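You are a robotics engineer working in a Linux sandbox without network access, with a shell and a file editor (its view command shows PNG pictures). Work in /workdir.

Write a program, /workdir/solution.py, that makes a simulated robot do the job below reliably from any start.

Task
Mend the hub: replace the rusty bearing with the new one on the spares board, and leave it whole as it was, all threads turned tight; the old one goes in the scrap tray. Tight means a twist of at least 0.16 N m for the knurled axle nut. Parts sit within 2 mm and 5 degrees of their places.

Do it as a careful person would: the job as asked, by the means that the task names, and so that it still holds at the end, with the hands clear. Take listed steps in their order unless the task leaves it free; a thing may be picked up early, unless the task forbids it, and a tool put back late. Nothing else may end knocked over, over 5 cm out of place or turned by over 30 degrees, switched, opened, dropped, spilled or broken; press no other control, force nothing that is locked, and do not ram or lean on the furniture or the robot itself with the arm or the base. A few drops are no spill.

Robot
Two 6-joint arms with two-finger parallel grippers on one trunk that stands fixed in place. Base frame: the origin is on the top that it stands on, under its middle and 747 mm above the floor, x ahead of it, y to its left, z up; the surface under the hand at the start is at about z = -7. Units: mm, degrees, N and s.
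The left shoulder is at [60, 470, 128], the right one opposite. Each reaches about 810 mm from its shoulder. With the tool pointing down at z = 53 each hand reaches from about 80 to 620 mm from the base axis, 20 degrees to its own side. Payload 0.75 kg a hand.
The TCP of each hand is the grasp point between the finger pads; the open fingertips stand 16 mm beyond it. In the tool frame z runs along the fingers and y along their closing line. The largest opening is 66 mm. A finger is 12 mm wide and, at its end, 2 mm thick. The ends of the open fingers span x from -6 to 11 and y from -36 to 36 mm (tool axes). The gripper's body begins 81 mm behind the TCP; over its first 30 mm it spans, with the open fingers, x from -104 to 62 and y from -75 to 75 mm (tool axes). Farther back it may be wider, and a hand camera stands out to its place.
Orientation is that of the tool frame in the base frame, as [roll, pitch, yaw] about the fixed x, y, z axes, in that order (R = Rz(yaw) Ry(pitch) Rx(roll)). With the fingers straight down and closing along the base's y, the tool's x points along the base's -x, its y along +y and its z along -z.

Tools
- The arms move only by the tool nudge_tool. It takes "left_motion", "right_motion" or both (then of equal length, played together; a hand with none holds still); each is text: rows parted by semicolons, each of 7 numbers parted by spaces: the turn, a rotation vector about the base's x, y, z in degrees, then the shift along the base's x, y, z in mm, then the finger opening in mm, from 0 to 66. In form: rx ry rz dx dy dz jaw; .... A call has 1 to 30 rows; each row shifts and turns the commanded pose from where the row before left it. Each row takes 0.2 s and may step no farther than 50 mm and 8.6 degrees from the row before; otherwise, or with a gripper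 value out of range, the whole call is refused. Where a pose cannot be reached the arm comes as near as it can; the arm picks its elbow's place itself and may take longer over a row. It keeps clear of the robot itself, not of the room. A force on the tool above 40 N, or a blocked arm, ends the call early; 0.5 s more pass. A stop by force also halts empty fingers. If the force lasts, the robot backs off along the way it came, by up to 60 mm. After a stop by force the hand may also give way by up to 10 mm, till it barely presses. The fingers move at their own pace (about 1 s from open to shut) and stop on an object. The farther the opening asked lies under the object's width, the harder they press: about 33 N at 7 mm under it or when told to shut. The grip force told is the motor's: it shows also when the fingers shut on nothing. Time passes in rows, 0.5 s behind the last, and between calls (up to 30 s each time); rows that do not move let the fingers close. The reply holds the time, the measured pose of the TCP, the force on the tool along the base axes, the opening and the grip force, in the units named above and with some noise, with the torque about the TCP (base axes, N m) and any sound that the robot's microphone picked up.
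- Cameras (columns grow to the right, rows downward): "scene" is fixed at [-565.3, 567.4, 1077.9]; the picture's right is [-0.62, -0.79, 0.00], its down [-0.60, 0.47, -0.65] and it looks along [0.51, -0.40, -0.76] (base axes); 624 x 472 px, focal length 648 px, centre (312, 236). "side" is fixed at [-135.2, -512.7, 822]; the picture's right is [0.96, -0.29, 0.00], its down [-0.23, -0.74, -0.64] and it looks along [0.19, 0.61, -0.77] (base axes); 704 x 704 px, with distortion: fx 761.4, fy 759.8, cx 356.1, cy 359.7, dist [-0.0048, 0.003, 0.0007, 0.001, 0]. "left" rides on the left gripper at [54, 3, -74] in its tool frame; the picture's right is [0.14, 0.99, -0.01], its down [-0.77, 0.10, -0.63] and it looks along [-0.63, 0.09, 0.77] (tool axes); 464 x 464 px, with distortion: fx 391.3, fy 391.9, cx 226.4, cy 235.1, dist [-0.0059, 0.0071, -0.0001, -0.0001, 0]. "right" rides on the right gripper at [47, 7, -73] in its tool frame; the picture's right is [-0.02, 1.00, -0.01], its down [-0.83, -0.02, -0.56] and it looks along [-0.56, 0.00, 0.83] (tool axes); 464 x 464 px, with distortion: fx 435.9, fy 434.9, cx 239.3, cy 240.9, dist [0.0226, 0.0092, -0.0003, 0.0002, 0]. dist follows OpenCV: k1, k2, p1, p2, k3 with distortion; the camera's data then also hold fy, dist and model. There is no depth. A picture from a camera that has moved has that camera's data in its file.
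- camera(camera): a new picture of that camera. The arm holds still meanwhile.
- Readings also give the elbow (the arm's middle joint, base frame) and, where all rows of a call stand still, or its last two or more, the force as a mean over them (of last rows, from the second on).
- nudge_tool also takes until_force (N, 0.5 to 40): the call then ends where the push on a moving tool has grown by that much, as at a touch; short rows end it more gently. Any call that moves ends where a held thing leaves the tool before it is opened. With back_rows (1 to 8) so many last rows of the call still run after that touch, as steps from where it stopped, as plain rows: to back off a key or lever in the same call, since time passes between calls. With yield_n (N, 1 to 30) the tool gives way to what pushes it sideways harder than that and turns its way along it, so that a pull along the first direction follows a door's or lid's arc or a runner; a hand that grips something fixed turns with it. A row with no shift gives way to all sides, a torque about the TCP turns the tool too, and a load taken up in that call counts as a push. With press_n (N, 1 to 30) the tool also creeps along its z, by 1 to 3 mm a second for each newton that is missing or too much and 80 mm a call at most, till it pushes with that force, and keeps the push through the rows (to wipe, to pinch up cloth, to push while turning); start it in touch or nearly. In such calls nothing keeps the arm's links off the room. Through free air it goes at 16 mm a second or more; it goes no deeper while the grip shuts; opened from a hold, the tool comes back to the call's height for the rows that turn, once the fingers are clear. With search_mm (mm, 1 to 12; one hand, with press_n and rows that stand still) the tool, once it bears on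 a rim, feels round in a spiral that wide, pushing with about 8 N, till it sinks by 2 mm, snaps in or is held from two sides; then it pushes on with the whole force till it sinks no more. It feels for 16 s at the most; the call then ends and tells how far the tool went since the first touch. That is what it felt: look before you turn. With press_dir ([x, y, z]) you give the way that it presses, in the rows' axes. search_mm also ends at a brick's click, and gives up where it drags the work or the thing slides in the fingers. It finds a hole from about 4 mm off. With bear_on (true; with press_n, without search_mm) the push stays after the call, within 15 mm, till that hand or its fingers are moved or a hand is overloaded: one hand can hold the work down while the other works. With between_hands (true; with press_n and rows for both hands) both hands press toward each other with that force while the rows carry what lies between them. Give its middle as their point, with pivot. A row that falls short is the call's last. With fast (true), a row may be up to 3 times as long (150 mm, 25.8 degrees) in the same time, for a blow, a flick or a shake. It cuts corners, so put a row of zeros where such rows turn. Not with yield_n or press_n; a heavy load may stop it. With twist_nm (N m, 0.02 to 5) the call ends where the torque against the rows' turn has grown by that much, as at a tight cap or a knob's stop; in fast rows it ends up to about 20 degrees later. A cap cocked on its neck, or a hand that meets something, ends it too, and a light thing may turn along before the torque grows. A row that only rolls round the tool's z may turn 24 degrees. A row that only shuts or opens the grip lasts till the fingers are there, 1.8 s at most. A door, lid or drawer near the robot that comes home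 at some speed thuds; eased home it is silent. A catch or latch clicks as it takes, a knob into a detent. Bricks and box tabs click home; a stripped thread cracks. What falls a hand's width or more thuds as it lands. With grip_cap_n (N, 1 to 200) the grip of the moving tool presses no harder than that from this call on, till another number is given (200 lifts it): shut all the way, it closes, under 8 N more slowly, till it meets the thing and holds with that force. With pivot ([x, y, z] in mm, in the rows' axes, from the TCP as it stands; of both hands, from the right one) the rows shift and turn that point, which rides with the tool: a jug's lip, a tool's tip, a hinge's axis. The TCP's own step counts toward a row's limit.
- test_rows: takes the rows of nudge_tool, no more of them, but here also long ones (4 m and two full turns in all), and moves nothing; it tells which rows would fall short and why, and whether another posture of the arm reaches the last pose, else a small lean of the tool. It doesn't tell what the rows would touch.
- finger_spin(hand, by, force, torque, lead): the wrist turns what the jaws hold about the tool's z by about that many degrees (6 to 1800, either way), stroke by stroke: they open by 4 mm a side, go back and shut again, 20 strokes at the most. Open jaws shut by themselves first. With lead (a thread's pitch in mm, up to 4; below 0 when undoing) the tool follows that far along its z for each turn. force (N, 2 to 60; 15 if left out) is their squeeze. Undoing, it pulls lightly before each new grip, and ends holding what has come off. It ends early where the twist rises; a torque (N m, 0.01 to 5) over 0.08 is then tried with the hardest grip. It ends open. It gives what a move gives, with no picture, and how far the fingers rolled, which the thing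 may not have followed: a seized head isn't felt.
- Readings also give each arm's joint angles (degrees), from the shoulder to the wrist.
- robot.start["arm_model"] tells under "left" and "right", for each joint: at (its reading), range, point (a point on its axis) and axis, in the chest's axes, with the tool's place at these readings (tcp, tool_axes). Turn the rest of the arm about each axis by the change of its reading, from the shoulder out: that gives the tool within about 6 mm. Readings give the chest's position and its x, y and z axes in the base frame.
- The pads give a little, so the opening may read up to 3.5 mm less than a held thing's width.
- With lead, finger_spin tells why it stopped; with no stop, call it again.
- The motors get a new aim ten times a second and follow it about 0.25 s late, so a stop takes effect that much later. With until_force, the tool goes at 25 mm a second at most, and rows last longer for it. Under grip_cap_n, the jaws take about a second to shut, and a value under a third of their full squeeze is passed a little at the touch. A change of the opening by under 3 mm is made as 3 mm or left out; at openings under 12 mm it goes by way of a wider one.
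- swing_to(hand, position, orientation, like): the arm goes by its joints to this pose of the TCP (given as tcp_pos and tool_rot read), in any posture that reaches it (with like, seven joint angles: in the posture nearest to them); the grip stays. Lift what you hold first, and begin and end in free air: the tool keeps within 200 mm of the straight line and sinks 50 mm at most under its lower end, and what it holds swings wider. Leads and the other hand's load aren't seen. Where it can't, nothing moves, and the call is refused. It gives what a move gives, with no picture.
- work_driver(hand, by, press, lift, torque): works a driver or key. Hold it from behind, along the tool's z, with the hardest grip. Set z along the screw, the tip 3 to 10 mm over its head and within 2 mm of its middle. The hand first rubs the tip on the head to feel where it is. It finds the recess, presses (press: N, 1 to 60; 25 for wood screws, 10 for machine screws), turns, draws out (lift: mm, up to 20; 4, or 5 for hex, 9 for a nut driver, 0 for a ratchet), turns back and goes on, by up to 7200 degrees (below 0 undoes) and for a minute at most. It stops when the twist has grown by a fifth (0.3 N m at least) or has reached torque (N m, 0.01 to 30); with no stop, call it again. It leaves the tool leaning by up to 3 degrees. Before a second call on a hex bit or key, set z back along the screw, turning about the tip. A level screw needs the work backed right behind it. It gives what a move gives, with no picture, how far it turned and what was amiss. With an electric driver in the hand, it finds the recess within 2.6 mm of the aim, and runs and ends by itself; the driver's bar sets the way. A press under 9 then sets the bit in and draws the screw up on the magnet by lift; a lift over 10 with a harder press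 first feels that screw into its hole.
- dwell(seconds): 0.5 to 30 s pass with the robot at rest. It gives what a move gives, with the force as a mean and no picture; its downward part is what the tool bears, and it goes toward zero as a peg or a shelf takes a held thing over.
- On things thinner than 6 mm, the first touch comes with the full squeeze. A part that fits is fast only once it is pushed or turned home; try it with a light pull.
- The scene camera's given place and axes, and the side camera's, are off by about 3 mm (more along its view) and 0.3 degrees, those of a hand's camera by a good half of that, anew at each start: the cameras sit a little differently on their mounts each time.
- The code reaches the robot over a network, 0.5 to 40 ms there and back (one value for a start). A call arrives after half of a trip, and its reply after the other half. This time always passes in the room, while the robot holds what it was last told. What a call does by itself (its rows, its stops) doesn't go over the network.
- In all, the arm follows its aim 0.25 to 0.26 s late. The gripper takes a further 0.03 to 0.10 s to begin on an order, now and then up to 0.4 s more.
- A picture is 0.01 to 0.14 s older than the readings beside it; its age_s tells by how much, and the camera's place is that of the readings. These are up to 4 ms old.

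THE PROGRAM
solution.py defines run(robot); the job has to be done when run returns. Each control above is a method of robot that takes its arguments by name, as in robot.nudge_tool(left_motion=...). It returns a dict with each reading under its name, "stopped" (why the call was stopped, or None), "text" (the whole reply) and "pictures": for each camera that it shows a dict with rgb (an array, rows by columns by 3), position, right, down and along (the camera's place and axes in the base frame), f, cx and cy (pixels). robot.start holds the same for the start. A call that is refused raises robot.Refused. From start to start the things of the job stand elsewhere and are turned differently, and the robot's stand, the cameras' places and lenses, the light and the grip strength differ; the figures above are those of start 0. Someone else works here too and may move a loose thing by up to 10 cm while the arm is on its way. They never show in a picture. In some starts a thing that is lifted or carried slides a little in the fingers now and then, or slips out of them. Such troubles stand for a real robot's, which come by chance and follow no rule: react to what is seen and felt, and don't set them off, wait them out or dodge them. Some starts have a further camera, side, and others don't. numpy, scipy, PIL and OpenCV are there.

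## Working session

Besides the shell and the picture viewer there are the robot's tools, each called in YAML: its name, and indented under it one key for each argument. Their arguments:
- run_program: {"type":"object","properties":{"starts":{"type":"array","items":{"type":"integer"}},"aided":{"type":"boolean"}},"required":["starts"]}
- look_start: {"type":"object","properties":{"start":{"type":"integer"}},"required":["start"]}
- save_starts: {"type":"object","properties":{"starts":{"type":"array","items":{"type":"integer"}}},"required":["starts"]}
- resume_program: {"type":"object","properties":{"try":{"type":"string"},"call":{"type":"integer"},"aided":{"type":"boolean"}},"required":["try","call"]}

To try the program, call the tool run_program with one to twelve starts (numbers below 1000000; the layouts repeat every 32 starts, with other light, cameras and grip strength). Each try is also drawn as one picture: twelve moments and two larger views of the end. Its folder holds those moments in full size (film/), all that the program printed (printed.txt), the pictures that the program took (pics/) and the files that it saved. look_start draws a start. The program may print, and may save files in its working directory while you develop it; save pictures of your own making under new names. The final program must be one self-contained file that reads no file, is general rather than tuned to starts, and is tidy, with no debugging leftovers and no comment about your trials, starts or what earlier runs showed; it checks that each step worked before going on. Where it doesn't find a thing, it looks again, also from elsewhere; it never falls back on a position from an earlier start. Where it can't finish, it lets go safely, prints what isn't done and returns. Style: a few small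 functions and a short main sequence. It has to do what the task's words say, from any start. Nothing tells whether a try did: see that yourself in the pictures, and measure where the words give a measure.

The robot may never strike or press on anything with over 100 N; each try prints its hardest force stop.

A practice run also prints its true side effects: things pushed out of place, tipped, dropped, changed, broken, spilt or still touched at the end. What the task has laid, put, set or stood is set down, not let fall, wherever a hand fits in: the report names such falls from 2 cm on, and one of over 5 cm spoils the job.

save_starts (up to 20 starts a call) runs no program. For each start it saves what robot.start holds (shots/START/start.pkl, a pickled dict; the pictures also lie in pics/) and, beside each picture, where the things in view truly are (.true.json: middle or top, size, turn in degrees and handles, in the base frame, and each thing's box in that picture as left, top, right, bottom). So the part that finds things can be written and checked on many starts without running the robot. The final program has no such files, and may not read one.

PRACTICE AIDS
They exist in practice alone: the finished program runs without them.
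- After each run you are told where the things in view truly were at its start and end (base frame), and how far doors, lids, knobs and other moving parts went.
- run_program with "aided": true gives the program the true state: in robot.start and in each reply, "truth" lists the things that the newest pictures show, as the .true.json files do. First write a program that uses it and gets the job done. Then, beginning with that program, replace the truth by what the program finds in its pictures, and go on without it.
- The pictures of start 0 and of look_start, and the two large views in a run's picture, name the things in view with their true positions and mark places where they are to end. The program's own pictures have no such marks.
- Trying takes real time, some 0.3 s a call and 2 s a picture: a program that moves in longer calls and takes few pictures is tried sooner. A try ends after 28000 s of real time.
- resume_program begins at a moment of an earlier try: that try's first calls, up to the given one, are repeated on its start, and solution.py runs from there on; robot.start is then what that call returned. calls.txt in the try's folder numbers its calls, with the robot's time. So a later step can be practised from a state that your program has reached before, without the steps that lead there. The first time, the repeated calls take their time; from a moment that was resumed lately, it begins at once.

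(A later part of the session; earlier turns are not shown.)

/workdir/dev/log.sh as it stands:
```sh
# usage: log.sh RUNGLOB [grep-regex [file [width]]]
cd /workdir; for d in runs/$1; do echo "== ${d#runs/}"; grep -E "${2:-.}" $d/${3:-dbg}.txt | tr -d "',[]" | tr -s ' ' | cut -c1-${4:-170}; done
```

```bash
cd /workdir; bash dev/log.sh '049*' 'STEP remove|TROUB|!|Error|GAVE| set |taken' dbg 190 | sed -E 's/\(axle st[^)]*\)//; s/remove:[0-9]+ park:[0-9]+//' | grep -v purpose
```

```text
== 049_start14
83/122 STEP remove axle nut  (knurled 121 -66 139 0)
231/304 STEP remove axle nut  (knurled 238 -119 4 180)
277/363 set axle nut 255.83 -92.91 -2.97
280/367 STEP remove dust cap 
318/412 STEP remove dust cap 
358/487 taken 19.2 19.153837894512748 0.41 -0.02 2.07
389/526 set dust cap 204.19 47.54 -0.92
431/583 set dust cap 0.06 -167.48 -0.89
437/592 STEP remove hub shell 
488/650 STEP remove hub shell 
520/717 taken 37.2 37.34998389429986 1.02 0.49 0.01
546/753 set hub shell 212.28 56.08 -0.15
586/805 set hub shell 260.57 0.63 -1.37
589/809 STEP remove spacer tube 
640/871 STEP remove spacer tube 
672/921 taken 15.5 16.280762210335837 0.43 -0.25 0.67
696/954 set spacer tube 188.24 47.4 2.03
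738/1010 set spacer tube 295.77 -155.92 0.25
== 049_start2
83/112 STEP remove axle nut  (knurled 181 -166 132 0)
220/281 ! right "right hand out of reach approached as far as the arm can: row 3 (row 3: the arm would meet the robots body; short by 4.0 mm and 5.0 degrees)" 111.43 54.13 120.53 2.4 0.5 4.1
220/281 TROUBLE the right arm was stopped on its way |  put_aside:1146 set_down:1689 travel:726 follow:500 play:489
224/284 STEP remove axle nut  (knurled 102 53 122 62)
253/314 set axle nut 168.39 -32.21 -1.34
256/318 STEP remove dust cap  (dust ca 181 -166 120 0)
295/363 STEP remove dust cap  (dust ca 218 -21 4 0)
340/427 set dust cap 280.37 -64.19 -0.48
346/435 STEP remove hub shell  (hub she 181 -166 78 0)
397/493 STEP remove hub shell  (hub she 354 -244 23 90)
409/550 TROUBLE the hub shell is no longer where it was |  fetch:1209 pick_up:1096
416/561 STEP remove hub shell  (hub she 354 -244 23 90)
422/588 TROUBLE the hub shell is no longer where it was |  fetch:1209 pick_up:1096
429/600 STEP remove hub shell  (hub she 354 -244 23 90)
432/604 TROUBLE the right arm has no room or reach |  fetch:1209 pick_up:1091 posture:706
432/604 GAVE UP hub shell
436/626 STEP remove spacer tube 
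488/688 STEP remove spacer tube  (spacer 315 -300 6 90)
501/714 TROUBLE the fingers do not get round the spacer tube |  fetch:1209 pick_up:1100 grasp:1048
508/721 STEP remove spacer tube  (spacer 315 -300 6 90)
511/725 TROUBLE the right arm has no room or reach |  fetch:1209 pick_up:1091 posture:706
515/734 STEP remove spacer tube  (spacer 315 -300 6 90)
518/737 TROUBLE the right arm has no room or reach |  fetch:1209 pick_up:1091 posture:706
518/737 GAVE UP spacer tube
== 049_start21
88/127 STEP remove axle nut  (knurled 200 -38 130 0)
251/330 STEP remove axle nut  (knurled 141 -161 2 180)
294/375 set axle nut 128.35 -147.97 2.04
297/378 STEP remove dust cap  (dust ca 200 -38 118 0)
338/426 STEP remove dust cap  (dust ca 255 -94 3 180)
368/480 TROUBLE the left arm finds no clear way |  fetch:1211 turn_up:1187 take_over:1158 travel:724
372/483 STEP remove dust cap  (dust ca 56 -1 274 74)
374/485 TROUBLE the left arm finds no clear way |  fetch:1211 turn_up:1187 take_over:1158 travel:724
378/489 STEP remove dust cap  (dust ca 57 1 266 75)
380/491 TROUBLE the left arm finds no clear way |  fetch:1211 turn_up:1187 take_over:1158 travel:724
380/491 GAVE UP dust cap
390/502 STEP remove hub shell  (hub she 200 -38 77 0)
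430/548 ! right heard: thud 243.53 -181.66 84.24 0.8 0.4 3.8
440/558 STEP remove hub shell  (hub she 246 -170 22 90)
473/625 taken 49.6 36.6776967166965 -0.91 0.12 0.02
473/625 TROUBLE the fingers missed the hub shell |  fetch:1211 turn_up:1187 take_over:1174
480/632 STEP remove hub shell  (hub she 56 -1 265 47)
494/654 taken 43.3 36.6776967166965 0.66 -0.04 -0.2 
494/654 TROUBLE the fingers missed the hub shell |  fetch:1211 turn_up:1187 take_over:1174
501/662 STEP remove hub shell  (hub she 57 -4 263 54)
515/685 taken 43.3 36.6776967166965 0.33 1.58 -0.6 
515/685 TROUBLE the fingers missed the hub shell |  fetch:1211 turn_up:1187 take_over:1174
515/685 GAVE UP hub shell
522/692 STEP remove spacer tube  (spacer 200 -38 77 0)
550/736 TROUBLE the hub is not to be seen | remove:1587 take_off:1314 grip_on_axle:1259 find_hub:817
554/740 STEP remove spacer tube  (spacer 200 -38 77 0)
579/771 TROUBLE the hub is not to be seen | remove:1587 take_off:1314 grip_on_axle:1259 find_hub:817
583/774 STEP remove spacer tube  (spacer 200 -38 77 0)
608/808 TROUBLE the hub is not to be seen | remove:1587 take_off:1314 grip_on_axle:1259 find_hub:817
612/811 STEP remove spacer tube  (spacer 200 -38 77 0)
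637/841 TROUBLE the hub is not to be seen | remove:1587 take_off:1314 grip_on_axle:1259 find_hub:817
661/866 set hub shell 244.17 -179.57 28. 
== 049_start28
87/124 STEP remove axle nut  (knurled 144 60 146 0)
190/252 STEP remove axle nut  (knurled 206 173 10 90)
214/327 TROUBLE the axle nut is not to be seen |  fetch:1208 find:904
218/339 STEP remove axle nut  (knurled 206 173 10 90)
267/429 set axle nut 280.39 107.44 10.11
308/472 set axle nut 279.74 107.37 -1.39
311/476 STEP remove dust cap 
348/522 STEP remove dust cap 
389/570 set dust cap 16.04 167.73 0.49
395/578 STEP remove hub shell 
448/637 STEP remove hub shell 
482/710 taken 39.6 40.23125588232794 -0.95 -1.09 1.42
511/751 set hub shell 183.4 -87.95 0.37
532/785 ! left stopped in row 7 (left hand): the held thing left the tool; the commanded pose is now the measured one 185.11 -84.53 107.38 -0.2 7.2 -3.0
532/785 TROUBLE the left arm was stopped on its way |  fetch:1214 pick_up:1102 move:532 play:489
536/788 STEP remove hub shell 
582/874 set hub shell -48.22 238.55 0.75
585/877 STEP remove spacer tube 
639/942 STEP remove spacer tube 
672/994 taken 16.3 17.536701282040383 0.55 0.07 1.34
697/1028 set spacer tube 180.41 -67.23 2.59
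737/1081 set spacer tube 228.63 162.73 1.73
== 049_start31
84/117 STEP remove axle nut  (knurled 169 -123 131 0)
247/317 STEP remove axle nut 
290/363 set axle nut 304.25 -107.65 0.26
293/368 STEP remove dust cap  (dust ca 169 -123 117 0)
332/413 STEP remove dust cap  (dust ca 121 -156 8 67)
353/500 TROUBLE the dust cap is not to be seen |  fetch:1208 find:904
357/513 STEP remove dust cap  (dust ca 121 -156 8 67)
366/537 TROUBLE the right arm has no room or reach |  fetch:1209 pick_up:1091 posture:706
373/554 STEP remove dust cap  (dust ca 121 -156 8 67)
376/557 TROUBLE the right arm has no room or reach |  fetch:1209 pick_up:1091 posture:706
376/557 GAVE UP dust cap
386/577 STEP remove hub shell  (hub she 169 -123 74 0)
437/638 STEP remove hub shell  (hub she 35 -158 17 90)
470/712 taken 51.4 37.675513004310574 -0.12 -1.85 1.49
470/712 TROUBLE the fingers missed the hub shell |  fetch:1211 turn_up:1187 take_over:1174
477/719 STEP remove hub shell  (hub she 57 -3 263 49)
492/745 taken 51.4 37.675513004310574 -1. 0.22 1.16
492/745 TROUBLE the fingers missed the hub shell |  fetch:1211 turn_up:1187 take_over:1174
499/753 STEP remove hub shell  (hub she 57 -2 260 49)
514/779 taken 45.1 37.675513004310574 -0.87 -0.83 -0.46
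514/779 TROUBLE the fingers missed the hub shell |  fetch:1211 turn_up:1187 take_over:1174
514/779 GAVE UP hub shell
521/786 STEP remove spacer tube 
555/836 TROUBLE the hub is not to be seen | remove:1587 take_off:1314 grip_on_axle:1259 find_hub:817
559/839 STEP remove spacer tube  (spacer 169 -123 74 0)
590/877 TROUBLE the hub is not to be seen | remove:1587 take_off:1314 grip_on_axle:1259 find_hub:817
594/880 STEP remove spacer tube  (spacer 169 -123 74 0)
625/922 TROUBLE the hub is not to be seen | remove:1587 take_off:1314 grip_on_axle:1259 find_hub:817
629/925 STEP remove spacer tube  (spacer 169 -123 74 0)
660/962 TROUBLE the hub is not to be seen | remove:1587 take_off:1314 grip_on_axle:1259 find_hub:817
682/985 set hub shell 28. -168.34 30.98
```

```bash
cd /workdir; ls; wc -l src/*; cat dev/build.py; cat src/a_head.py src/b_vision.py
```

```text
__pycache__
dev
pics
runs
shots
solution.py
src
start0
tmp
  161 src/a_head.py
  183 src/b_vision.py
  238 src/c_arm.py
  155 src/d_bench.py
  271 src/e_find.py
  229 src/f_handle.py
  257 src/g_hub.py
   38 src/y_debug.py
  148 src/z_main.py
 1680 total
# usage: build.py [STATE.pkl [EXTRA.py]] | build.py final
import sys,glob,zlib,re,py_compile
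L=''.join(open(f).read() for f in sorted(glob.glob('/workdir/src/*.py'))).split('\n')
if sys.argv[1:]==['final']:
    s=re.sub(r'\n{4,}','\n\n\n','\n'.join(l[:-4] if l.endswith('  #R') else l for l in L if not l.endswith('#D')))
else:
    s='\n'.join(l for l in L if not l.endswith('#R'))
    if sys.argv[1:] and sys.argv[1]!='-':
        R=[]
        for a in sys.argv[1].split(','):
            d,n=a.split(':'); d='/workdir/runs/'+d
            t=[float(l.split()[1]) for l in open(d+'/calls.txt') if l.split()[0]==n][0]
            R.append((t,zlib.compress(open(d+'/state%s.pkl'%n,'rb').read())))
        s+='RESUME = %r\n'%R
    if sys.argv[2:]: s+=open(sys.argv[2]).read()
open('/workdir/solution.py','w').write(s); py_compile.compile('/workdir/solution.py',doraise=True)
"""Replace the rusty bearing of a hub that stands on its axle stand, and scrap the old one.

Lengths are in mm, and z counts from the table top. A pose is a 4 x 4 matrix: a tool's has its origin at
the pinch point between the fingertips, a part's in the middle of its underside.
"""
from contextlib import suppress
from dataclasses import dataclass, replace
from functools import cached_property
from itertools import groupby, product
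from operator import itemgetter

import cv2
import numpy as np
from numpy.linalg import inv, norm
from scipy import ndimage
from scipy.interpolate import CubicSpline
from scipy.optimize import least_squares
from scipy.spatial.transform import Rotation


class Trouble(Exception):
    """A step did not work."""


class NoRoom(Trouble):
    """An arm cannot take a pose."""


# ---------------------------------------------------------------- parts

@dataclass(frozen=True, eq=False)
class Part:
    """A turned part, described by its nominal measures."""
    name: str
    height: float
    solids: list                        # cylinders: radius, from height, to height
    rings: list                         # further circular edges: radius, height
    colour: str = ''
    patches: list = ()                  # circles that have (+1) or lack (-1) the colour: radius, height, sign
    screens: list = ()                  # cylinders of other parts that hide some of this one
    seat: float = 0                     # height of its underside on the axle
    pinch: float = 0                    # height at which it is gripped
    width: float = 0                    # its width there
    waist: float = 5                    # height at which it is gripped when it has tipped over
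    bore: float = 0                     # height at which its close fit on the axle begins

    @property
    def radius(self):
        return max(radius for radius, _, _ in self.solids)

    @property
    def rims(self):
        return np.vstack([circle(radius, height, 16) for radius, *ends in self.solids for height in ends])

    @property
    def ring_like(self):
        """Whether it is flat and the same on both faces."""
        return len(self.solids) == 1 and self.height < self.radius

    def span(self, pose):
        """Its width where it is gripped in a pose."""
        return next(2 * radius for radius, _, top in self.solids if top > self.waist) if tipped(pose) else self.width

    def solids_of(self, others):
        """The cylinders of other parts on the axle, in this part's frame."""
        return [(radius, low + part.seat - self.seat, high + part.seat - self.seat)
                for part in others for radius, low, high in part.solids]

    def joined(self, others):
        """This part and others on the axle as one."""
        rings = [(radius, height + part.seat - self.seat) for part in others for radius, height in part.rings]
        top = max(part.seat + part.height for part in [self, *others])
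        return replace(self, height=top - self.seat, solids=self.solids + self.solids_of(others),
                       rings=self.rings + rings)


PITCH, LOWER_SEAT, BARREL, FLANGE_TOP, UPPER_SEAT = 2, 48, 80, 111, 114
AXLE = Part('axle', 148, [(20, 30, 36), (10, 36, 48), (5.75, 48, 136.8), (5.85, 136.8, 146), (5, 147, 148.2)], [])
BEARING = Part('bearing', 10, [(16, 0.3, 9.45)], [(6, 9.45), (8.9, 10), (13.45, 10)], 'blue',
               [(10.3, 10, 1), (12.2, 10, 1), (21, 10, -1)], seat=UPPER_SEAT, pinch=7.5, width=32)
RUSTY = replace(BEARING, name='rusty bearing', colour='rust', patches=[(9, 10, 1), (14, 10, 1), (24, 10, -1)], pinch=6.5)
SPACER = Part('spacer tube', 56, [(8.5, 0.3, 55.7)], [(6, 0.3), (6, 55.7)], seat=58, pinch=48, width=17, waist=22)
SHELL = Part('hub shell', 64,
             [(19.4, 0, 7.3), (27.8, 7.3, 10.2), (15, 10.2, 53.8), (27.8, 53.8, 56.7), (19.4, 56.7, 63.6)], [], 'red',
             [(25, 57, 1), (22, 10, 1), (12, 32, 1), (48, 32, -1)], seat=54, pinch=62.5, width=39, waist=32, bore=60)
CAP = Part('dust cap', 13, [(17, 0.3, 3.2), (10.3, 3.2, 12.6)], [(6.3, 0.3), (6.3, 12.6)],
           seat=124, pinch=9, width=20, waist=2)
NUT = Part('axle nut', 12, [(13.6, 0.3, 11.8)], [(6.3, 0.3), (6.3, 11.8)], seat=137, pinch=6.5, width=26.5)
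NUT_TRAVEL = replace(NUT, solids=[(13.6, 0, 21)])
TRAY = Part('scrap tray', 21, [(70, 0, 21)], [], 'yellow', [(15, 4, 1), (30, 4, 1), (44, 12, 1), (72, 12, -1)])


# ---------------------------------------------------------------- geometry

def turn(vector):
    return cv2.Rodrigues(np.asarray(vector, float))[0]


def frame(place=(0, 0, 0), rotation=np.eye(3)):
    pose = np.eye(4)
    pose[:3, :3], pose[:3, 3] = rotation, place
    return pose


def upright(place, yaw=0):
    return frame(place, turn([0, 0, np.radians(yaw)]))


def leaning(tilt):
    return frame(rotation=turn([0, np.radians(tilt), 0]))


def pointing(place, yaw, lean=0):
    """The tool pose that points down at a place, with the camera facing along yaw and lowered by lean."""
    return upright(place, yaw) @ leaning(180 - lean)


def gap(pose, other):
    """The shift and the rotation vector that lead from the other pose to this one."""
    return np.r_[pose[:3, 3] - other[:3, 3], Rotation.from_matrix(pose[:3, :3] @ other[:3, :3].T).as_rotvec()]


def shifted(pose, step):
    return frame(pose[:3, 3] + step[:3], turn(step[3:]) @ pose[:3, :3])


def raised(pose, height):
    return frame([0, 0, height]) @ pose


def withdrawn(pose, distance):
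    return pose @ frame([0, 0, -distance])


def reverse(pose, length):
    """The pose of a part of some length that is turned end for end."""
    return pose @ raised(leaning(180), length)


def tilt_of(pose):
    return np.degrees(np.arctan2(norm(pose[:2, 2]), pose[2, 2]))


def tipped(pose):
    return tilt_of(pose) > 55


def apply(pose, points):
    return np.asarray(points) @ pose[:3, :3].T + pose[:3, 3]


def circle(radius, height, count):
    angle = np.arange(count) * 2 * np.pi / count
    return np.c_[radius * np.cos(angle), radius * np.sin(angle), np.full(count, height)]


def lattice(reach, step):
    """Shifts that fill a box of the given half sizes."""
    return np.array(list(product(*(np.arange(-(half // step), half // step + 1) * step for half in reach))))


# ---------------------------------------------------------------- seeing

def ramp(value, low, high):
    return np.clip((value - low) / (high - low), 0, 1)


class View:
    """A picture, the pose of its camera, and which of its pixels count."""

    def __init__(self, picture, pose):
        self.lens, self.pose = picture, pose
        self.rgb = np.asarray(picture['rgb'], np.float32)
        self.tones = cv2.GaussianBlur(20 * np.sqrt(self.rgb + 10), (0, 0), 0.7)
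        self.clear = np.pad(np.ones(np.subtract(self.rgb.shape[:2], 8), np.float32), 4)

    def hide(self, corners):
        """Disregard the pixels that a convex body covers."""
        cv2.fillConvexPoly(self.clear, cv2.convexHull(self.project(corners).astype(np.int32)), 0)

    def project(self, points):
        lens, local = self.lens, apply(inv(self.pose), points)
        x, y = (np.clip(local[..., k] / np.maximum(local[..., 2], 1), -3, 3) for k in (0, 1))
        k1, k2, p1, p2, k3 = lens.get('dist', np.zeros(5))
        r = np.minimum(x * x + y * y, 1)
        bulge = 1 + r * (k1 + r * (k2 + r * k3))
        x, y = x * bulge + 2 * p1 * x * y + p2 * (r + 2 * x * x), y * bulge + 2 * p2 * x * y + p1 * (r + 2 * y * y)
        return np.stack([lens['f'] * x + lens['cx'], lens.get('fy', lens['f']) * y + lens['cy']], -1)

    @staticmethod
    def sample(image, pixels):
        return cv2.remap(image, pixels.astype(np.float32), None, cv2.INTER_LINEAR)

    @cached_property
    def hues(self):
        """Logarithms of red over green, of blue over green, and of green."""
        red, green, blue = np.log(cv2.GaussianBlur(self.rgb, (0, 0), 0.7) + 12).transpose(2, 0, 1)
        return red - green, blue - green, green

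    def colour(self, name):
        """How much each pixel looks like the named colour, from 0 to 1."""
        red, blue, light = self.hues
        table = [np.median(hue[2 * red + blue <= np.percentile(2 * red + blue, 20)]) for hue in self.hues]
        return self.clear * {
            'red': ramp(red, 0.4, 0.7) * ramp(blue + 0.4 * red, -0.12, 0),
            'rust': ramp(red - blue, 0.03, 0.13) * ramp(abs(red - 0.3), 0.35, 0.25) * ramp(blue, -0.55, -0.4),
            'yellow': ramp(blue, -0.5, -0.8) * ramp(red, 0.45, 0.3),
            'blue': ramp(blue, 0.12, 0.28) * ramp(blue - red, 0.2, 0.4),
            'bare': (red < 0.55 * table[0]) & (abs(blue - table[1]) < 0.14) & (light > table[2] - 0.7),
            'white': (red > 0.5 * table[0]) & (abs(blue) < 0.3) & (light > table[2] + 0.1),
        }[name]

    @cached_property
    def grain(self):
        """The way the edges run at each pixel, as a vector of the doubled angle that is 1 long on a clear edge."""
        dx, dy = (cv2.Sobel(self.tones, -1, *order, scale=1 / 8) for order in ((1, 0), (0, 1)))
        tensor = np.dstack([term.sum(2) for term in (dx * dx - dy * dy, 2 * dx * dy, dx * dx + dy * dy)])
        tensor = cv2.GaussianBlur(tensor, (0, 0), 1.5)
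        return tensor[..., :2] / (tensor[..., 2:] + 3 * np.median(tensor[..., 2]) + 4)

    def support(self, pixels, normals):
        """From -1 to 1, how well an edge across the normal shows at each pixel."""
        x, y = normals.T
        return (self.sample(self.grain, pixels) * np.c_[x * x - y * y, 2 * x * y]).sum(2) * self.sample(self.clear, pixels)

    def edges(self, pixels, normals, reach):
        """The nearest clear edge along each normal: its pixel and a weight."""
        along = np.arange(-reach - 1, reach + 1.01, 0.5)
        tones = self.sample(self.tones, pixels[:, None] + along[:, None] * normals[:, None])
        slope = norm(tones[:, 2:] - tones[:, :-2], axis=2)
        before, here, after, along = slope[:, :-2], slope[:, 1:-1], slope[:, 2:], along[2:-2]
        merit = ((here > before) & (here >= after)) * np.sqrt(here) * np.exp(-(along / reach) ** 2)
        best = np.arange(len(pixels)), merit.argmax(1)
        bend = np.minimum(before[best] - 2 * here[best] + after[best], -1e-6)
        offset = along[best[1]] + np.clip((before[best] - after[best]) / (4 * bend), -0.5, 0.5)
        weight = ramp(here[best], 3, 14) * (merit[best] > 0) * self.sample(self.clear, pixels[None])[0]
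        return pixels + offset[:, None] * normals, weight


def unhidden(points, solids, eye):
    """Which of the points the eye sees past the cylinders."""
    seen, ray = np.ones(len(points), bool), eye - points
    for radius, bottom, top in solids:
        ends = (np.array([[bottom + 0.02], [top - 0.02]]) - points[:, 2]) / ray[:, 2]
        first, last = np.maximum(ends.min(0), 0), np.minimum(ends.max(0), 1)
        nearest = np.clip(-(points * ray)[:, :2].sum(1) / (ray * ray)[:, :2].sum(1), first, last)
        seen &= (last <= first) | (norm((points + nearest[:, None] * ray)[:, :2], axis=1) > radius - 0.01)
    return seen


def outline(view, part, pose, size):
    """Points on the visible edges of the part, in its own frame, and the edges' normals in the picture."""
    eye = apply(inv(pose), view.pose[:3, 3]) / size
    rims = [(radius, height) for radius, *heights in part.solids for height in heights] + list(part.rings)
    points = [circle(radius, height, int(4 * radius) + 16) for radius, height in rims]
    ways = [np.cross([0, 0, 1], ring) for ring in points]
    for (radius, bottom, top), side in product(part.solids, (-1, 1)):
        angle = np.arctan2(eye[1], eye[0]) + side * np.arccos(min(1, radius / norm(eye[:2])))
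        heights = np.arange(bottom + 0.1, top, 2)
        points.append([(radius * np.cos(angle), radius * np.sin(angle), height) for height in heights])
        ways.append([(0, 0, 10)] * len(heights))
    points, ways = np.vstack(points), np.vstack(ways)
    seen = unhidden(points, [*part.solids, *part.screens], eye)
    points, ways = points[seen] * size, ways[seen] / 100
    normals = (view.project(apply(pose, points + ways)) - view.project(apply(pose, points)))[:, ::-1] * [1, -1]
    return points, normals / norm(normals, axis=1, keepdims=True)


def edge_match(view, part, pose, size, shifts):
    """For each shift of the pose, how well the picture's edges run along the part's."""
    points, normals = outline(view, part, pose, size)
    thin = slice(None, None, len(points) // 120 + 1)
    pixels = view.project(apply(pose, points[thin]) + shifts[:, None])
    seen = np.maximum(view.sample(view.clear, pixels).mean(1), 0.6)
    return np.maximum(view.support(pixels, normals[thin]).mean(1), 0) / seen


def all_round_match(view, part, pose, size):
    """How well the part's edges show on all its sides; a side without any spoils it."""
    points, normals = outline(view, part, pose, size)
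    pixels = view.project(apply(pose, points))
    side = (np.arctan2(*(2 * pixels - pixels.min(0) - pixels.max(0)).T) // (np.pi / 3)).astype(int) % 6
    means = np.bincount(side, view.support(pixels[None], normals)[0], 6) / np.maximum(np.bincount(side, None, 6), 1)
    return np.maximum(means, 0.03).prod() ** (1 / 6)


def colour_match(view, part, pose, size, shifts):
    """For each shift of the pose, how well the part's colour shows on it and ends around it."""
    colour, shares = view.colour(part.colour), []
    for wanted in (1, -1):
        points = np.vstack([circle(radius, height, 16) for radius, height, sign in part.patches if sign == wanted])
        pixels = view.project(apply(pose, points * size) + shifts[:, None])
        seen = np.maximum(view.sample(view.clear, pixels).mean(1), 0.5)
        shares.append(view.sample(colour, pixels).mean(1) / seen)
    return shares[0] * (1 - 0.8 * shares[1])


def match(view, part, pose, size, shifts=np.zeros((1, 3))):
    score = edge_match(view, part, pose, size, shifts)
    return score * np.sqrt(colour_match(view, part, pose, size, shifts)) if part.colour else score


def search(view, part, pose, size, reach, depth=0):
    """The best matching pose within a reach sideways and a depth along the line of sight."""
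    sight = apply(pose, [0, 0, part.height * size]) - view.pose[:3, 3]
    step = max(norm(sight) / 140, reach / 80)
    deeper = np.linspace(-depth, depth, 9 if depth else 1)[:, None, None]
    shifts, peaks = lattice((reach, reach, 0), step), [np.zeros(3)]
    for measure in (match, colour_match) if part.colour else (match,):
        rough = measure(view, part, pose, size, shifts)
        for _ in range(3):
            peaks.append(shifts[rough.argmax()])
            rough[norm(shifts - peaks[-1], axis=1) < 3.5 * step] = -1
    close = np.reshape([peak + lattice((3, 3, 0), 0.375) * step + deeper * (sight + peak) / norm(sight + peak)
                        for peak in np.unique(peaks, axis=0)], (-1, 3))
    return frame(close[match(view, part, pose, size, close).argmax()]) @ pose


def fit(view, part, pose, size, play, reaches=(6, 4, 3, 2)):
    """Refine a pose on the picture's edges; play is the likely error of x, y, z (mm) and the tilt (degrees)."""
    middle = frame([0, 0, part.height * size])
    spread = np.r_[play[:3], np.radians([play[3]] * 2)]

    def moved(change):
        shift, tilt = np.split(np.r_[change * spread, 0], 2)
        return frame(shift) @ pose @ middle @ frame(rotation=turn(tilt)) @ inv(middle)

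    def misfit(change):
        across = ((view.project(apply(moved(change), points)) - found) * normals).sum(1) * 3 / reach
        return np.r_[weight * np.sign(across) * np.sqrt(np.log1p(across ** 2)) / 2, change]

    change = np.zeros(5)
    for reach in reaches:
        points, normals = outline(view, part, moved(change), size)
        found, weight = view.edges(view.project(apply(moved(change), points)), normals, reach)
        change = least_squares(misfit, change, max_nfev=12).x
    return moved(change)


def camera_pose(picture):
    axes = np.transpose([picture['right'], picture['down'], picture['along']])
    return frame(picture['position'], Rotation.from_matrix(axes).as_matrix())
```

```bash
cd /workdir; cat src/c_arm.py src/d_bench.py
```

```text
# ---------------------------------------------------------------- moving

PINCH, TIP, PALM = 12, 4, 86                                # from the pinch point to the TCP, fingertips and palm
SAG = np.radians([0, 22, 13, 13, 13, 0]) / 10000            # of each joint, per mm of lever
GIVE = 0.001 / np.array([43, 265, 227, 37, 37, 10])         # and per mm of lever and N on the tool
FRICTION = np.radians([0.14, 0, 0.39, 0.16, 0.18, 0.15])    # how far a joint's aim must lead to move it
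LOADED = np.radians([0, 0.0017, 0, 0, 0, 0])                # and how much more per mm of lever
LIMITS = np.radians([[-170, -88, 14, -85, -100, -175], [170, 78, 165, 85, 122, 175]])
STRAIGHT = np.radians(15)                                   # the least bend of the wrist for a straight move
CRANK = (0, -11.2, 0, 11.2, 0, 0, 0)                        # what the joints read when the arm stands straight
HOPS = (0, 40, 100, 180, 200)                               # how high a way across the table may rise
HAND = np.array([(0, 0, -127, 38), (0, 0, -172, 40), (0, 0, -212, 45), (0, 50, -112, 30), (0, -50, -112, 30),
                 (55, 5, -91, 13), (-50, 0, -134, 16), (-84, 0, -129, 30)])     # spheres: x, y, z, radius
FINGER = np.array([(13, 10, -57, 15), (-13, 10, -57, 15), (0, 5, -24, 13), (0, 2, -4, 4)])
FINGER_CORNERS = np.array([(8, 0, 6), (-4, 0, 6), (8, 4, 6), (30, 3, -56), (-22, 5, -56), (30, 20, -56)])


class Arm:
    """One arm: its kinematics with their calibration, and moves that allow for sag and joint friction."""

    def __init__(self, robot, hand):
        self.robot, self.hand = robot, hand
        model = robot.start['arm_model'][hand]
        joints = np.array([model['point'][k] for k in (1, 3, 5)] + [model['tcp']])
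        self.shoulder = joints[0] + robot.start['chest position']
        self.links = norm(np.diff(joints, axis=0), axis=1) + [0, 0, PINCH]
        self.offset, self.base, self.barred, self.veer = np.zeros(6), frame([0, 0, 4]), [], 0
        self.jaw, self.load, self.hold, self.span, self.busy = 66, None, None, 0, False
        self.senses = np.where([1, 0, 0, 1, 0, 1], model['axis'][0][2], 1)
        side = np.sign(self.shoulder[1])
        self.home = pointing(self.shoulder + [270, -60 * side, 190], -12 * side)
        self.read(robot.start)
        self.mount = self.bracket = inv(self.reading) @ camera_pose(robot.start['pictures'][hand])
        self.aim = self.reading
        self.wake()

    def wake(self):
        """Start afresh from where the arm stands."""
        self.goal, self.trim, self.lead, self.pull = self.joints, np.zeros(6), np.zeros(6), 0
        self.anchor()

    def anchor(self):
        """Command the present goal outright, because the sum of many relative steps drifts."""
        aim = self.aim_for(self.goal)
        angles = Rotation.from_matrix(aim[:3, :3]).as_euler('xyz', degrees=True)
        posture = np.insert(self.senses * np.degrees(self.goal), 2, 0) + CRANK
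        with suppress(self.robot.Refused):
            self.read(self.robot.swing_to(hand=self.hand, position=apply(aim, [0, 0, -PINCH]).tolist(),
                                          orientation=angles.tolist(), like=posture.tolist()))
            self.aim = aim
            heard(self, self.reply)  #D
        if self.aim is not aim: note('  ! anchor refused')  #D

    def chain(self, joints):
        """The elbow's place and the tool's pose as the motors read them."""
        upper, fore = Rotation.from_euler('ZY', [joints[:2], [joints[0], joints[1] + joints[2]]]).as_matrix()
        tool = fore @ Rotation.from_euler('ZYZ', joints[3:]).as_matrix()
        elbow = self.shoulder + upper[:, 2] * self.links[0]
        return elbow, frame(elbow + fore[:, 2] * self.links[1] + tool[:, 2] * self.links[2], tool)

    def solve(self, pose):
        """The inverse of chain."""
        upper, fore, hand = self.links
        x, y, z = pose[:3, 3] - pose[:3, 2] * hand - self.shoulder
        bend = np.arccos(np.clip((x * x + y * y + z * z - upper ** 2 - fore ** 2) / (2 * upper * fore), -1, 1))
        lean = np.arctan2(np.hypot(x, y), z) - np.arctan2(fore * np.sin(bend), upper + fore * np.cos(bend))
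        wrist = Rotation.from_euler('ZY', [np.arctan2(y, x), lean + bend]).as_matrix().T @ pose[:3, :3]
        twist = (np.arctan2(wrist[1, 2], wrist[0, 2]) + np.pi / 2) % np.pi - np.pi / 2
        wrist = turn([0, 0, -twist]) @ wrist
        return np.array([np.arctan2(y, x), lean, bend, twist,
                         np.arctan2(wrist[0, 2], wrist[2, 2]), np.arctan2(wrist[1, 0], wrist[1, 1])])

    def pose_at(self, joints):
        return self.base @ self.chain(joints + self.offset)[1]

    def joints_for(self, pose):
        return self.solve(inv(self.base) @ pose) - self.offset

    @property
    def pose(self):
        return self.pose_at(self.joints)

    @property
    def target(self):
        return self.pose_at(self.goal)

    @property
    def holds(self):
        """Whether the fingers stand as far apart as what they are meant to grip is wide."""
        return -4 < self.width - self.span < 2

    def heading(self, place):
        """The way the hand likes to face at a place."""
        return np.degrees(np.arctan2(place[1] - self.shoulder[1], place[0] - self.shoulder[0])) + self.veer

    def spheres(self, joints, jaw):
        """Spheres that cover the forearm, the hand and the fingers."""
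        elbow, pose = self.chain(joints + self.offset)
        balls = np.vstack([HAND] + [(FINGER + [0, jaw / 2, 0, 0]) * [1, side, 1, 1] for side in (1, -1)])
        balls[:, :3] = apply(self.base @ pose, balls[:, :3])
        return np.vstack([np.linspace([*elbow, 45], balls[2], 6)[:-1], balls])

    def read(self, reply):
        rotation = Rotation.from_euler('xyz', reply[self.hand + '_tool_rot'], degrees=True).as_matrix()
        self.reading = frame(reply[self.hand + '_tcp_pos'], rotation) @ frame([0, 0, PINCH])
        self.joints, self.width = self.solve(self.reading), reply[self.hand + '_grip_width']
        self.squeeze = reply[self.hand + '_finger_force']  #D
        if abs(reply[self.hand + '_joint angles'][4]) > 95: note('  ! flipped', reply[self.hand + '_joint angles'])  #D
        self.force, self.twist = reply[self.hand + '_force'][2], reply[self.hand + '_moment'][2]
        self.reply = reply  #D

    def aim_for(self, joints):
        """The pose to command so that the joints come to these angles, and pull up with the set force."""
        lever = np.array([self.chain(joints + step)[1][2, 3] for step in np.eye(6) / 1000])
        lever = 1000 * (lever - self.chain(joints)[1][2, 3])
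        lead = (FRICTION + LOADED * abs(lever)) * self.lead
        return self.chain(joints + self.trim + lead + (SAG + GIVE * self.pull) * lever)[1]

    def play(self, path, rest=0, **options):
        """Run through a list of joint goals and then some rows at rest; tells whether no twist stopped it."""
        rows, tcp = [], frame([0, 0, -PINCH])
        path = [self.goal] + list(path)
        for index, joints in enumerate(path):
            ahead = path[min(index + 2, len(path) - 1)] - self.goal
            self.lead = np.clip(self.lead + ahead / np.radians(0.16), -1, 1)
            aim = self.aim_for(joints)
            step = gap(aim @ tcp, self.aim @ tcp)
            count = 1 if options.get('fast') else int(max(norm(step[:3]) / 45, norm(step[3:]) / 0.14)) + 1
            rows += [[*np.degrees(step[3:] / count), *step[:3] / count, self.jaw]] * count
            self.goal, self.aim = joints, aim
        rows += [[0] * 6 + [self.jaw]] * rest
        for first in range(0, len(rows), 30):
            text = ';'.join(' '.join(f'{value:.4f}' for value in row) for row in rows[first:first + 30])
            try:
                reply = self.robot.nudge_tool(**{self.hand + '_motion': text}, **options)
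            except self.robot.Refused as refusal:
                raise Trouble(f'a move of the {self.hand} arm was refused') from refusal
            self.read(reply)
            heard(self, reply)  #D
            if reply['stopped'] or 'out of reach' in reply['text']:
                self.goal, self.aim = self.joints, self.reading
                self.barred += [self.joints] * ('out of reach' in reply['text'])
                if 'torque grew' in reply['text']:
                    return False
                raise Trouble(f'the {self.hand} arm was stopped on its way')
        return True

    def follow(self, path):
        """Run through joint goals in free air; where the wrist is nearly straight, only a swing keeps its posture."""
        for straight, piece in groupby(path, key=lambda joints: abs(joints[4]) < STRAIGHT):
            piece = list(piece)
            if straight:
                for self.goal in piece[::-2][::-1]:
                    self.anchor()
            else:
                self.play(piece)
        self.anchor()

    def line(self, pose, step):
        """Joint goals along the straight line to a pose."""
        way = gap(pose, self.target)
        count = int(max(norm(way[:3]) / step, norm(way[3:]) / np.radians(5))) + 1
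        return [self.joints_for(shifted(self.target, way * share)) for share in np.linspace(0, 1, count + 1)[1:]]

    def curve(self, *knots):
        """Joint goals along a smooth curve through the given ones."""
        spline = CubicSpline(np.linspace(0, 1, len(knots)), knots)
        sweep = [self.pose_at(joints) for joints in spline(np.linspace(0, 1, 9))]
        steps = np.array([gap(*pair) for pair in zip(sweep[1:], sweep)])
        count = int(8 * max(norm(steps[:, :3], axis=1).max() / 25, norm(steps[:, 3:], axis=1).max() / 0.11)) + 1
        return list(spline(np.linspace(0, 1, count + 1)[1:]))

    def above(self, pose, height):
        """The pose raised by a height; for the greatest, the home pose swung to its side."""
        if height < HOPS[-1]:
            return raised(pose, height)
        return self.pose_at(np.r_[self.joints_for(pose)[0], self.joints_for(self.home)[1:]])

    def route(self, pose, lift, drop, inward):
        """Joint goals that lead up, across with a bulge toward the shoulder, and down to a pose."""
        start, end = self.joints_for(self.above(self.target, lift)), self.joints_for(self.above(pose, drop))
        middle = self.pose_at((start + end) / 2)
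        bulge = frame(apply(upright([0, 0, 0], self.heading(middle[:3, 3])), [-inward, 0, 0]))
        middle = self.joints_for(bulge @ middle) if inward else (start + end) / 2
        return self.curve(self.goal, start) + self.curve(start, middle, end) + self.curve(end, self.joints_for(pose))

    def move(self, pose, step=8):
        self.play(self.line(pose, step))

    def creep(self, pose, stride=1, force=4):
        """Inch straight up or down to a pose, unless the resistance grows by force first; gives the mm left."""
        way = np.sign(self.pose[2, 3] - pose[2, 3])
        height, left, free = way * (self.target[2, 3] - pose[2, 3]), abs(self.pose[2, 3] - pose[2, 3]), [8 - way]
        trace = []  #D
        while left > 0.4 and height > -10:
            height -= np.clip(left / 3, 1, stride)
            astray = gap(self.target, self.pose) * [1, 1, 0, 0.5, 0.5, 0.5]
            self.trim = np.clip(self.trim + self.joints_for(shifted(self.target, astray / 2)) - self.goal, -0.03, 0.03)
            self.move(raised(pose, way * height), 3)
            before, left = left, way * (self.pose[2, 3] - pose[2, 3])
            trace.append('%.1f/%.0f' % (left, way * self.force))  #D
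            if before - left > 0.6:
                free.append(way * self.force)
            if way * self.force > np.median(free) + force:
                break
        note('   creep', int(way), ' '.join(trace), 'aim', round(height, 1), gap(self.pose, pose)[:2], 'trim', np.degrees(self.trim).round(1), level=2)  #D
        return left

    def relax(self):
        """Stay where the arm is without pushing."""
        self.goal = self.joints_for(raised(self.target, self.pose[2, 3] - self.target[2, 3]))
        self.trim, self.lead, self.pull = self.joints - self.goal, np.zeros(6), 0
        self.play([])

    def grip(self, jaw):
        self.jaw = np.clip(jaw, 0, 66)
        self.relax()
        self.play([], rest=1)

    def roll(self, angle, rise=0, step=22, **options):
        """Turn the last joint to an angle, while the tool rises."""
        end = self.joints_for(raised(self.target, rise))
        end[5] = np.radians(angle)
        count = int(np.degrees(abs(end[5] - self.goal[5])) / step) + 1
        return self.play(np.linspace(self.goal, end, count + 1)[1:], fast=step > 8, **options)

    def view(self, past_load=True):
        """A picture from the hand's camera, in which the fingers and as a rule the load do not count."""
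        picture = self.robot.camera(camera=self.hand)['pictures'][self.hand]
        self.joints = self.solve(camera_pose(picture) @ inv(self.bracket))
        view = View(picture, self.pose @ self.mount)
        for side in (1, -1):
            view.hide(apply(self.pose, (FINGER_CORNERS + [0, self.width / 2 + bool(self.load), 0]) * [1, side, 1]))
        if self.load and past_load:
            view.hide(apply(self.pose @ self.hold, self.load.rims * [1.16, 1.16, 1.05]))
        return view


# ---------------------------------------------------------------- the bench and ways across it

CELL = 4
CELLS = np.stack(np.meshgrid(np.arange(-700, 700, CELL), np.arange(-700, 700, CELL), [0], indexing='ij'), -1)[:, :, 0]
LEAFLET_DEPTH, LEAFLET_WIDTH, LEAFLET_HEIGHT, LEAFLET_LEAN = 193, 420, 265, 0.5
PLINTH_MIDDLE, PLINTH_HALF = np.array([-60, 0, -128]), (160, 105, 93)      # of an arm, from its shoulder
TRUNK = np.array([(0, 0, 25, 58), (0, 0, 75, 40)] + [(22 - 0.3 * z, 0, z, 29) for z in range(110, 700, 20)])


def outside(points, middle, half_sizes):
    """How far points lie outside a box."""
    return norm(np.maximum(abs(points - middle) - half_sizes, 0), axis=1)


def distances(place):
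    return norm((CELLS - place)[..., :2], axis=2)


def plan(view, image, height=0):
    """What an image of the view holds over each cell of the table, at a height."""
    return view.sample(image, view.project(CELLS + [0, 0, height]))


def find_leaflet(views):
    """The pose of the leaflet's lower edge, where a white face toward the robot stands out against the table."""
    contrasts, places = [view.colour('white') - view.colour('bare') for view in views], CELLS[::2, ::2]
    layers = {z: sum(plan(*each, z) for each in zip(views, contrasts))[::2, ::2] for z in (-40, -15, -4, 4, 30, 80)}
    best = -np.inf, None
    for yaw in range(0, 360, 4):
        turned = upright([0, 0, 0], yaw)
        score = np.where((abs(places) < [480, 300, 1]).all(2) & (places @ turned[:3, 0] > 0), 0, -np.inf)
        for z, y in product(layers, range(-252, 253, 12)):
            spot = apply(turned, [LEAFLET_LEAN * z, y, 0])[:2] / (2 * CELL)
            weight = -1 if z < 0 else 1 if abs(y) < LEAFLET_WIDTH / 2 else -3
            score += weight * np.roll(layers[z], -spot.round().astype(int), (0, 1))
        if score.max() > best[0]:
            best = score.max(), upright(places.reshape(-1, 3)[score.argmax()], yaw)
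    return best[1]


class Bench:
    """What is known of the table, the hub on it and the parts that are off the hub."""

    def __init__(self, robot):
        self.robot, self.arms = robot, [Arm(robot, 'left'), Arm(robot, 'right')]
        self.worker, self.helper = self.arms
        self.hub, self.size = None, 1.
        self.stack, self.loose = [SPACER, SHELL, BEARING, CAP, NUT], {}
        self.bare, self.leaflet = np.zeros(CELLS.shape[:2], bool), None

    def on_axle(self, height):
        """The place on the hub's axis at a nominal height."""
        return self.hub + [0, 0, height * self.size]

    def other(self, arm):
        return self.arms[arm is self.arms[0]]

    def nearest(self, place):
        return min(self.arms, key=lambda arm: norm(arm.shoulder - place))

    def overview(self):
        """Fresh pictures of the fixed cameras; they are also entered in the map of bare table."""
        pictures = [self.robot.camera(camera=name)['pictures'][name]
                    for name in self.robot.start['pictures'] if name not in ('left', 'right')]
        views = [View(picture, raised(camera_pose(picture), 4)) for picture in pictures]
        for view in views:
            self.bare |= ndimage.binary_opening(plan(view, view.colour('bare')) > 0.9, iterations=2)
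        return views

    def obstacles(self, arm, spare=(), at_once=False):
        """Spheres round the trunk, the other arm, the hub and the loose parts, except those to spare."""
        other = self.other(arm)
        balls = [TRUNK] + [[(*each.shoulder, 82)] for each in self.arms]
        joints = other.joints if other.busy or at_once else other.joints_for(other.home)
        balls.append(other.spheres(joints, other.width))
        if self.hub is not None and AXLE not in spare:
            balls.append([(*self.hub[:2], z * self.size, r) for z, r in ((-45, 85), (60, 32), (105, 32), (140, 20))])
        for part, pose in self.loose.items():
            if part not in spare:
                sunk = part.radius ** 2 / 28
                balls.append([(*apply(pose, [0, 0, part.height * self.size - sunk]), np.hypot(part.radius, sunk) + 3)])
        return np.vstack(balls)

    def clearance(self, arm, path, obstacles, jaw, floor=-np.inf):
        """The least room in mm that the arm and its load have along a list of joint goals."""
        room = []
        for joints in path:
            balls = arm.spheres(joints, jaw)
            room += [3 * np.degrees(np.minimum(joints - LIMITS[0], LIMITS[1] - joints).min()),
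                     abs(arm.shoulder[1]) + 108 - (abs(balls[:, 1]) + balls[:, 3]).max(),
                     (balls[:13, 2] - balls[:13, 3]).min() - 10, norm(balls[7, :2] - arm.shoulder[:2]) - 110]
            if arm.load:
                lowest = apply(arm.pose_at(joints) @ arm.hold, [0, 0, arm.load.radius / 2])
                balls = np.vstack([balls, [*lowest, arm.load.radius + 2]])
            room += [(outside(balls[:, :3], each.shoulder + PLINTH_MIDDLE, PLINTH_HALF) - balls[:, 3]).min()
                     for each in self.arms]
            apart = norm(balls[:, None, :3] - obstacles[:, :3], axis=2) - balls[:, 3:] - obstacles[:, 3]
            x, y, z = apply(inv(self.leaflet), balls[:, :3]).T
            off_leaflet = np.max([0.9 * (LEAFLET_LEAN * z - x) - 8, x - LEAFLET_DEPTH, abs(y) - LEAFLET_WIDTH / 2 - 20,
                                  z - LEAFLET_HEIGHT - 5], axis=0) - balls[:, 3]
            room += [apart.min(), off_leaflet.min(), (balls[:, 2] - balls[:, 3]).min() - floor]
        return min(room)

    def roomiest(self, arm, poses, spare=(), jaw=66, rise=50, least=0):
        """Of tool poses in order of liking, the first with ample room there and above, else the roomiest."""
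        obstacles, best = self.obstacles(arm, spare), (None, least)
        for pose in poses:
            path = [arm.joints_for(each) for each in (pose, raised(pose, rise), withdrawn(pose, rise))]
            if any(abs(each[4]) < STRAIGHT or any(norm(each - bar) < 0.25 for bar in arm.barred) for each in path):
                continue
            room = self.clearance(arm, path, obstacles, jaw)
            if room > best[1]:
                best = pose, room + 3
            if room > 15:
                break
        return best[0]

    def fits(self, arm, poses, *details):
        return self.roomiest(arm, poses, *details) is not None

    def posture(self, arm, poses, *details):
        pose = self.roomiest(arm, poses, *details)
        if pose is None:
            raise NoRoom(f'the {arm.hand} arm has no room or reach')
        return pose

    def travel(self, arm, pose):
        """Take the arm to a pose by the shortest way that is clear; an idle other arm makes room first."""
        if pose is not arm.home and not self.other(arm).busy:
            self.rest(self.other(arm))
        obstacles, best = self.obstacles(arm, at_once=True), (None, -np.inf)
        ends = [self.clearance(arm, [end], obstacles, arm.jaw, 10) for end in (arm.goal, arm.joints_for(pose))]
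        for detour in sorted(product(HOPS, HOPS, (0, 70, 160)), key=sum):
            path = arm.route(pose, *detour)
            room = self.clearance(arm, path[2 * int(ends[0] < 0):], obstacles, arm.jaw, 10)
            if room > best[1] + 2:
                best = path, room
            if room > np.clip(min(ends) - 2, 5, 20):
                break
        note('   travel', arm.hand, pose[:3, 3], np.degrees(arm.joints_for(pose)).round(), 'room', round(best[1]), 'ends', round(min(ends)), len(best[0]), level=1 if best[1] < 0 else 2)  #D
        if best[1] < min(-8, ends[0]):
            raise NoRoom(f'the {arm.hand} arm finds no clear way')
        arm.trim = np.zeros(6)
        arm.follow(best[0])

    def rest(self, arm):
        """Put the arm aside, if it is not there yet; the other one goes first if it is in the way."""
        if norm(gap(arm.home, arm.pose)[:3]) > 40:
            with suppress(NoRoom):
                return self.travel(arm, arm.home)
            for each in (self.other(arm), arm):
                if not each.busy:
                    self.travel(each, each.home)
```

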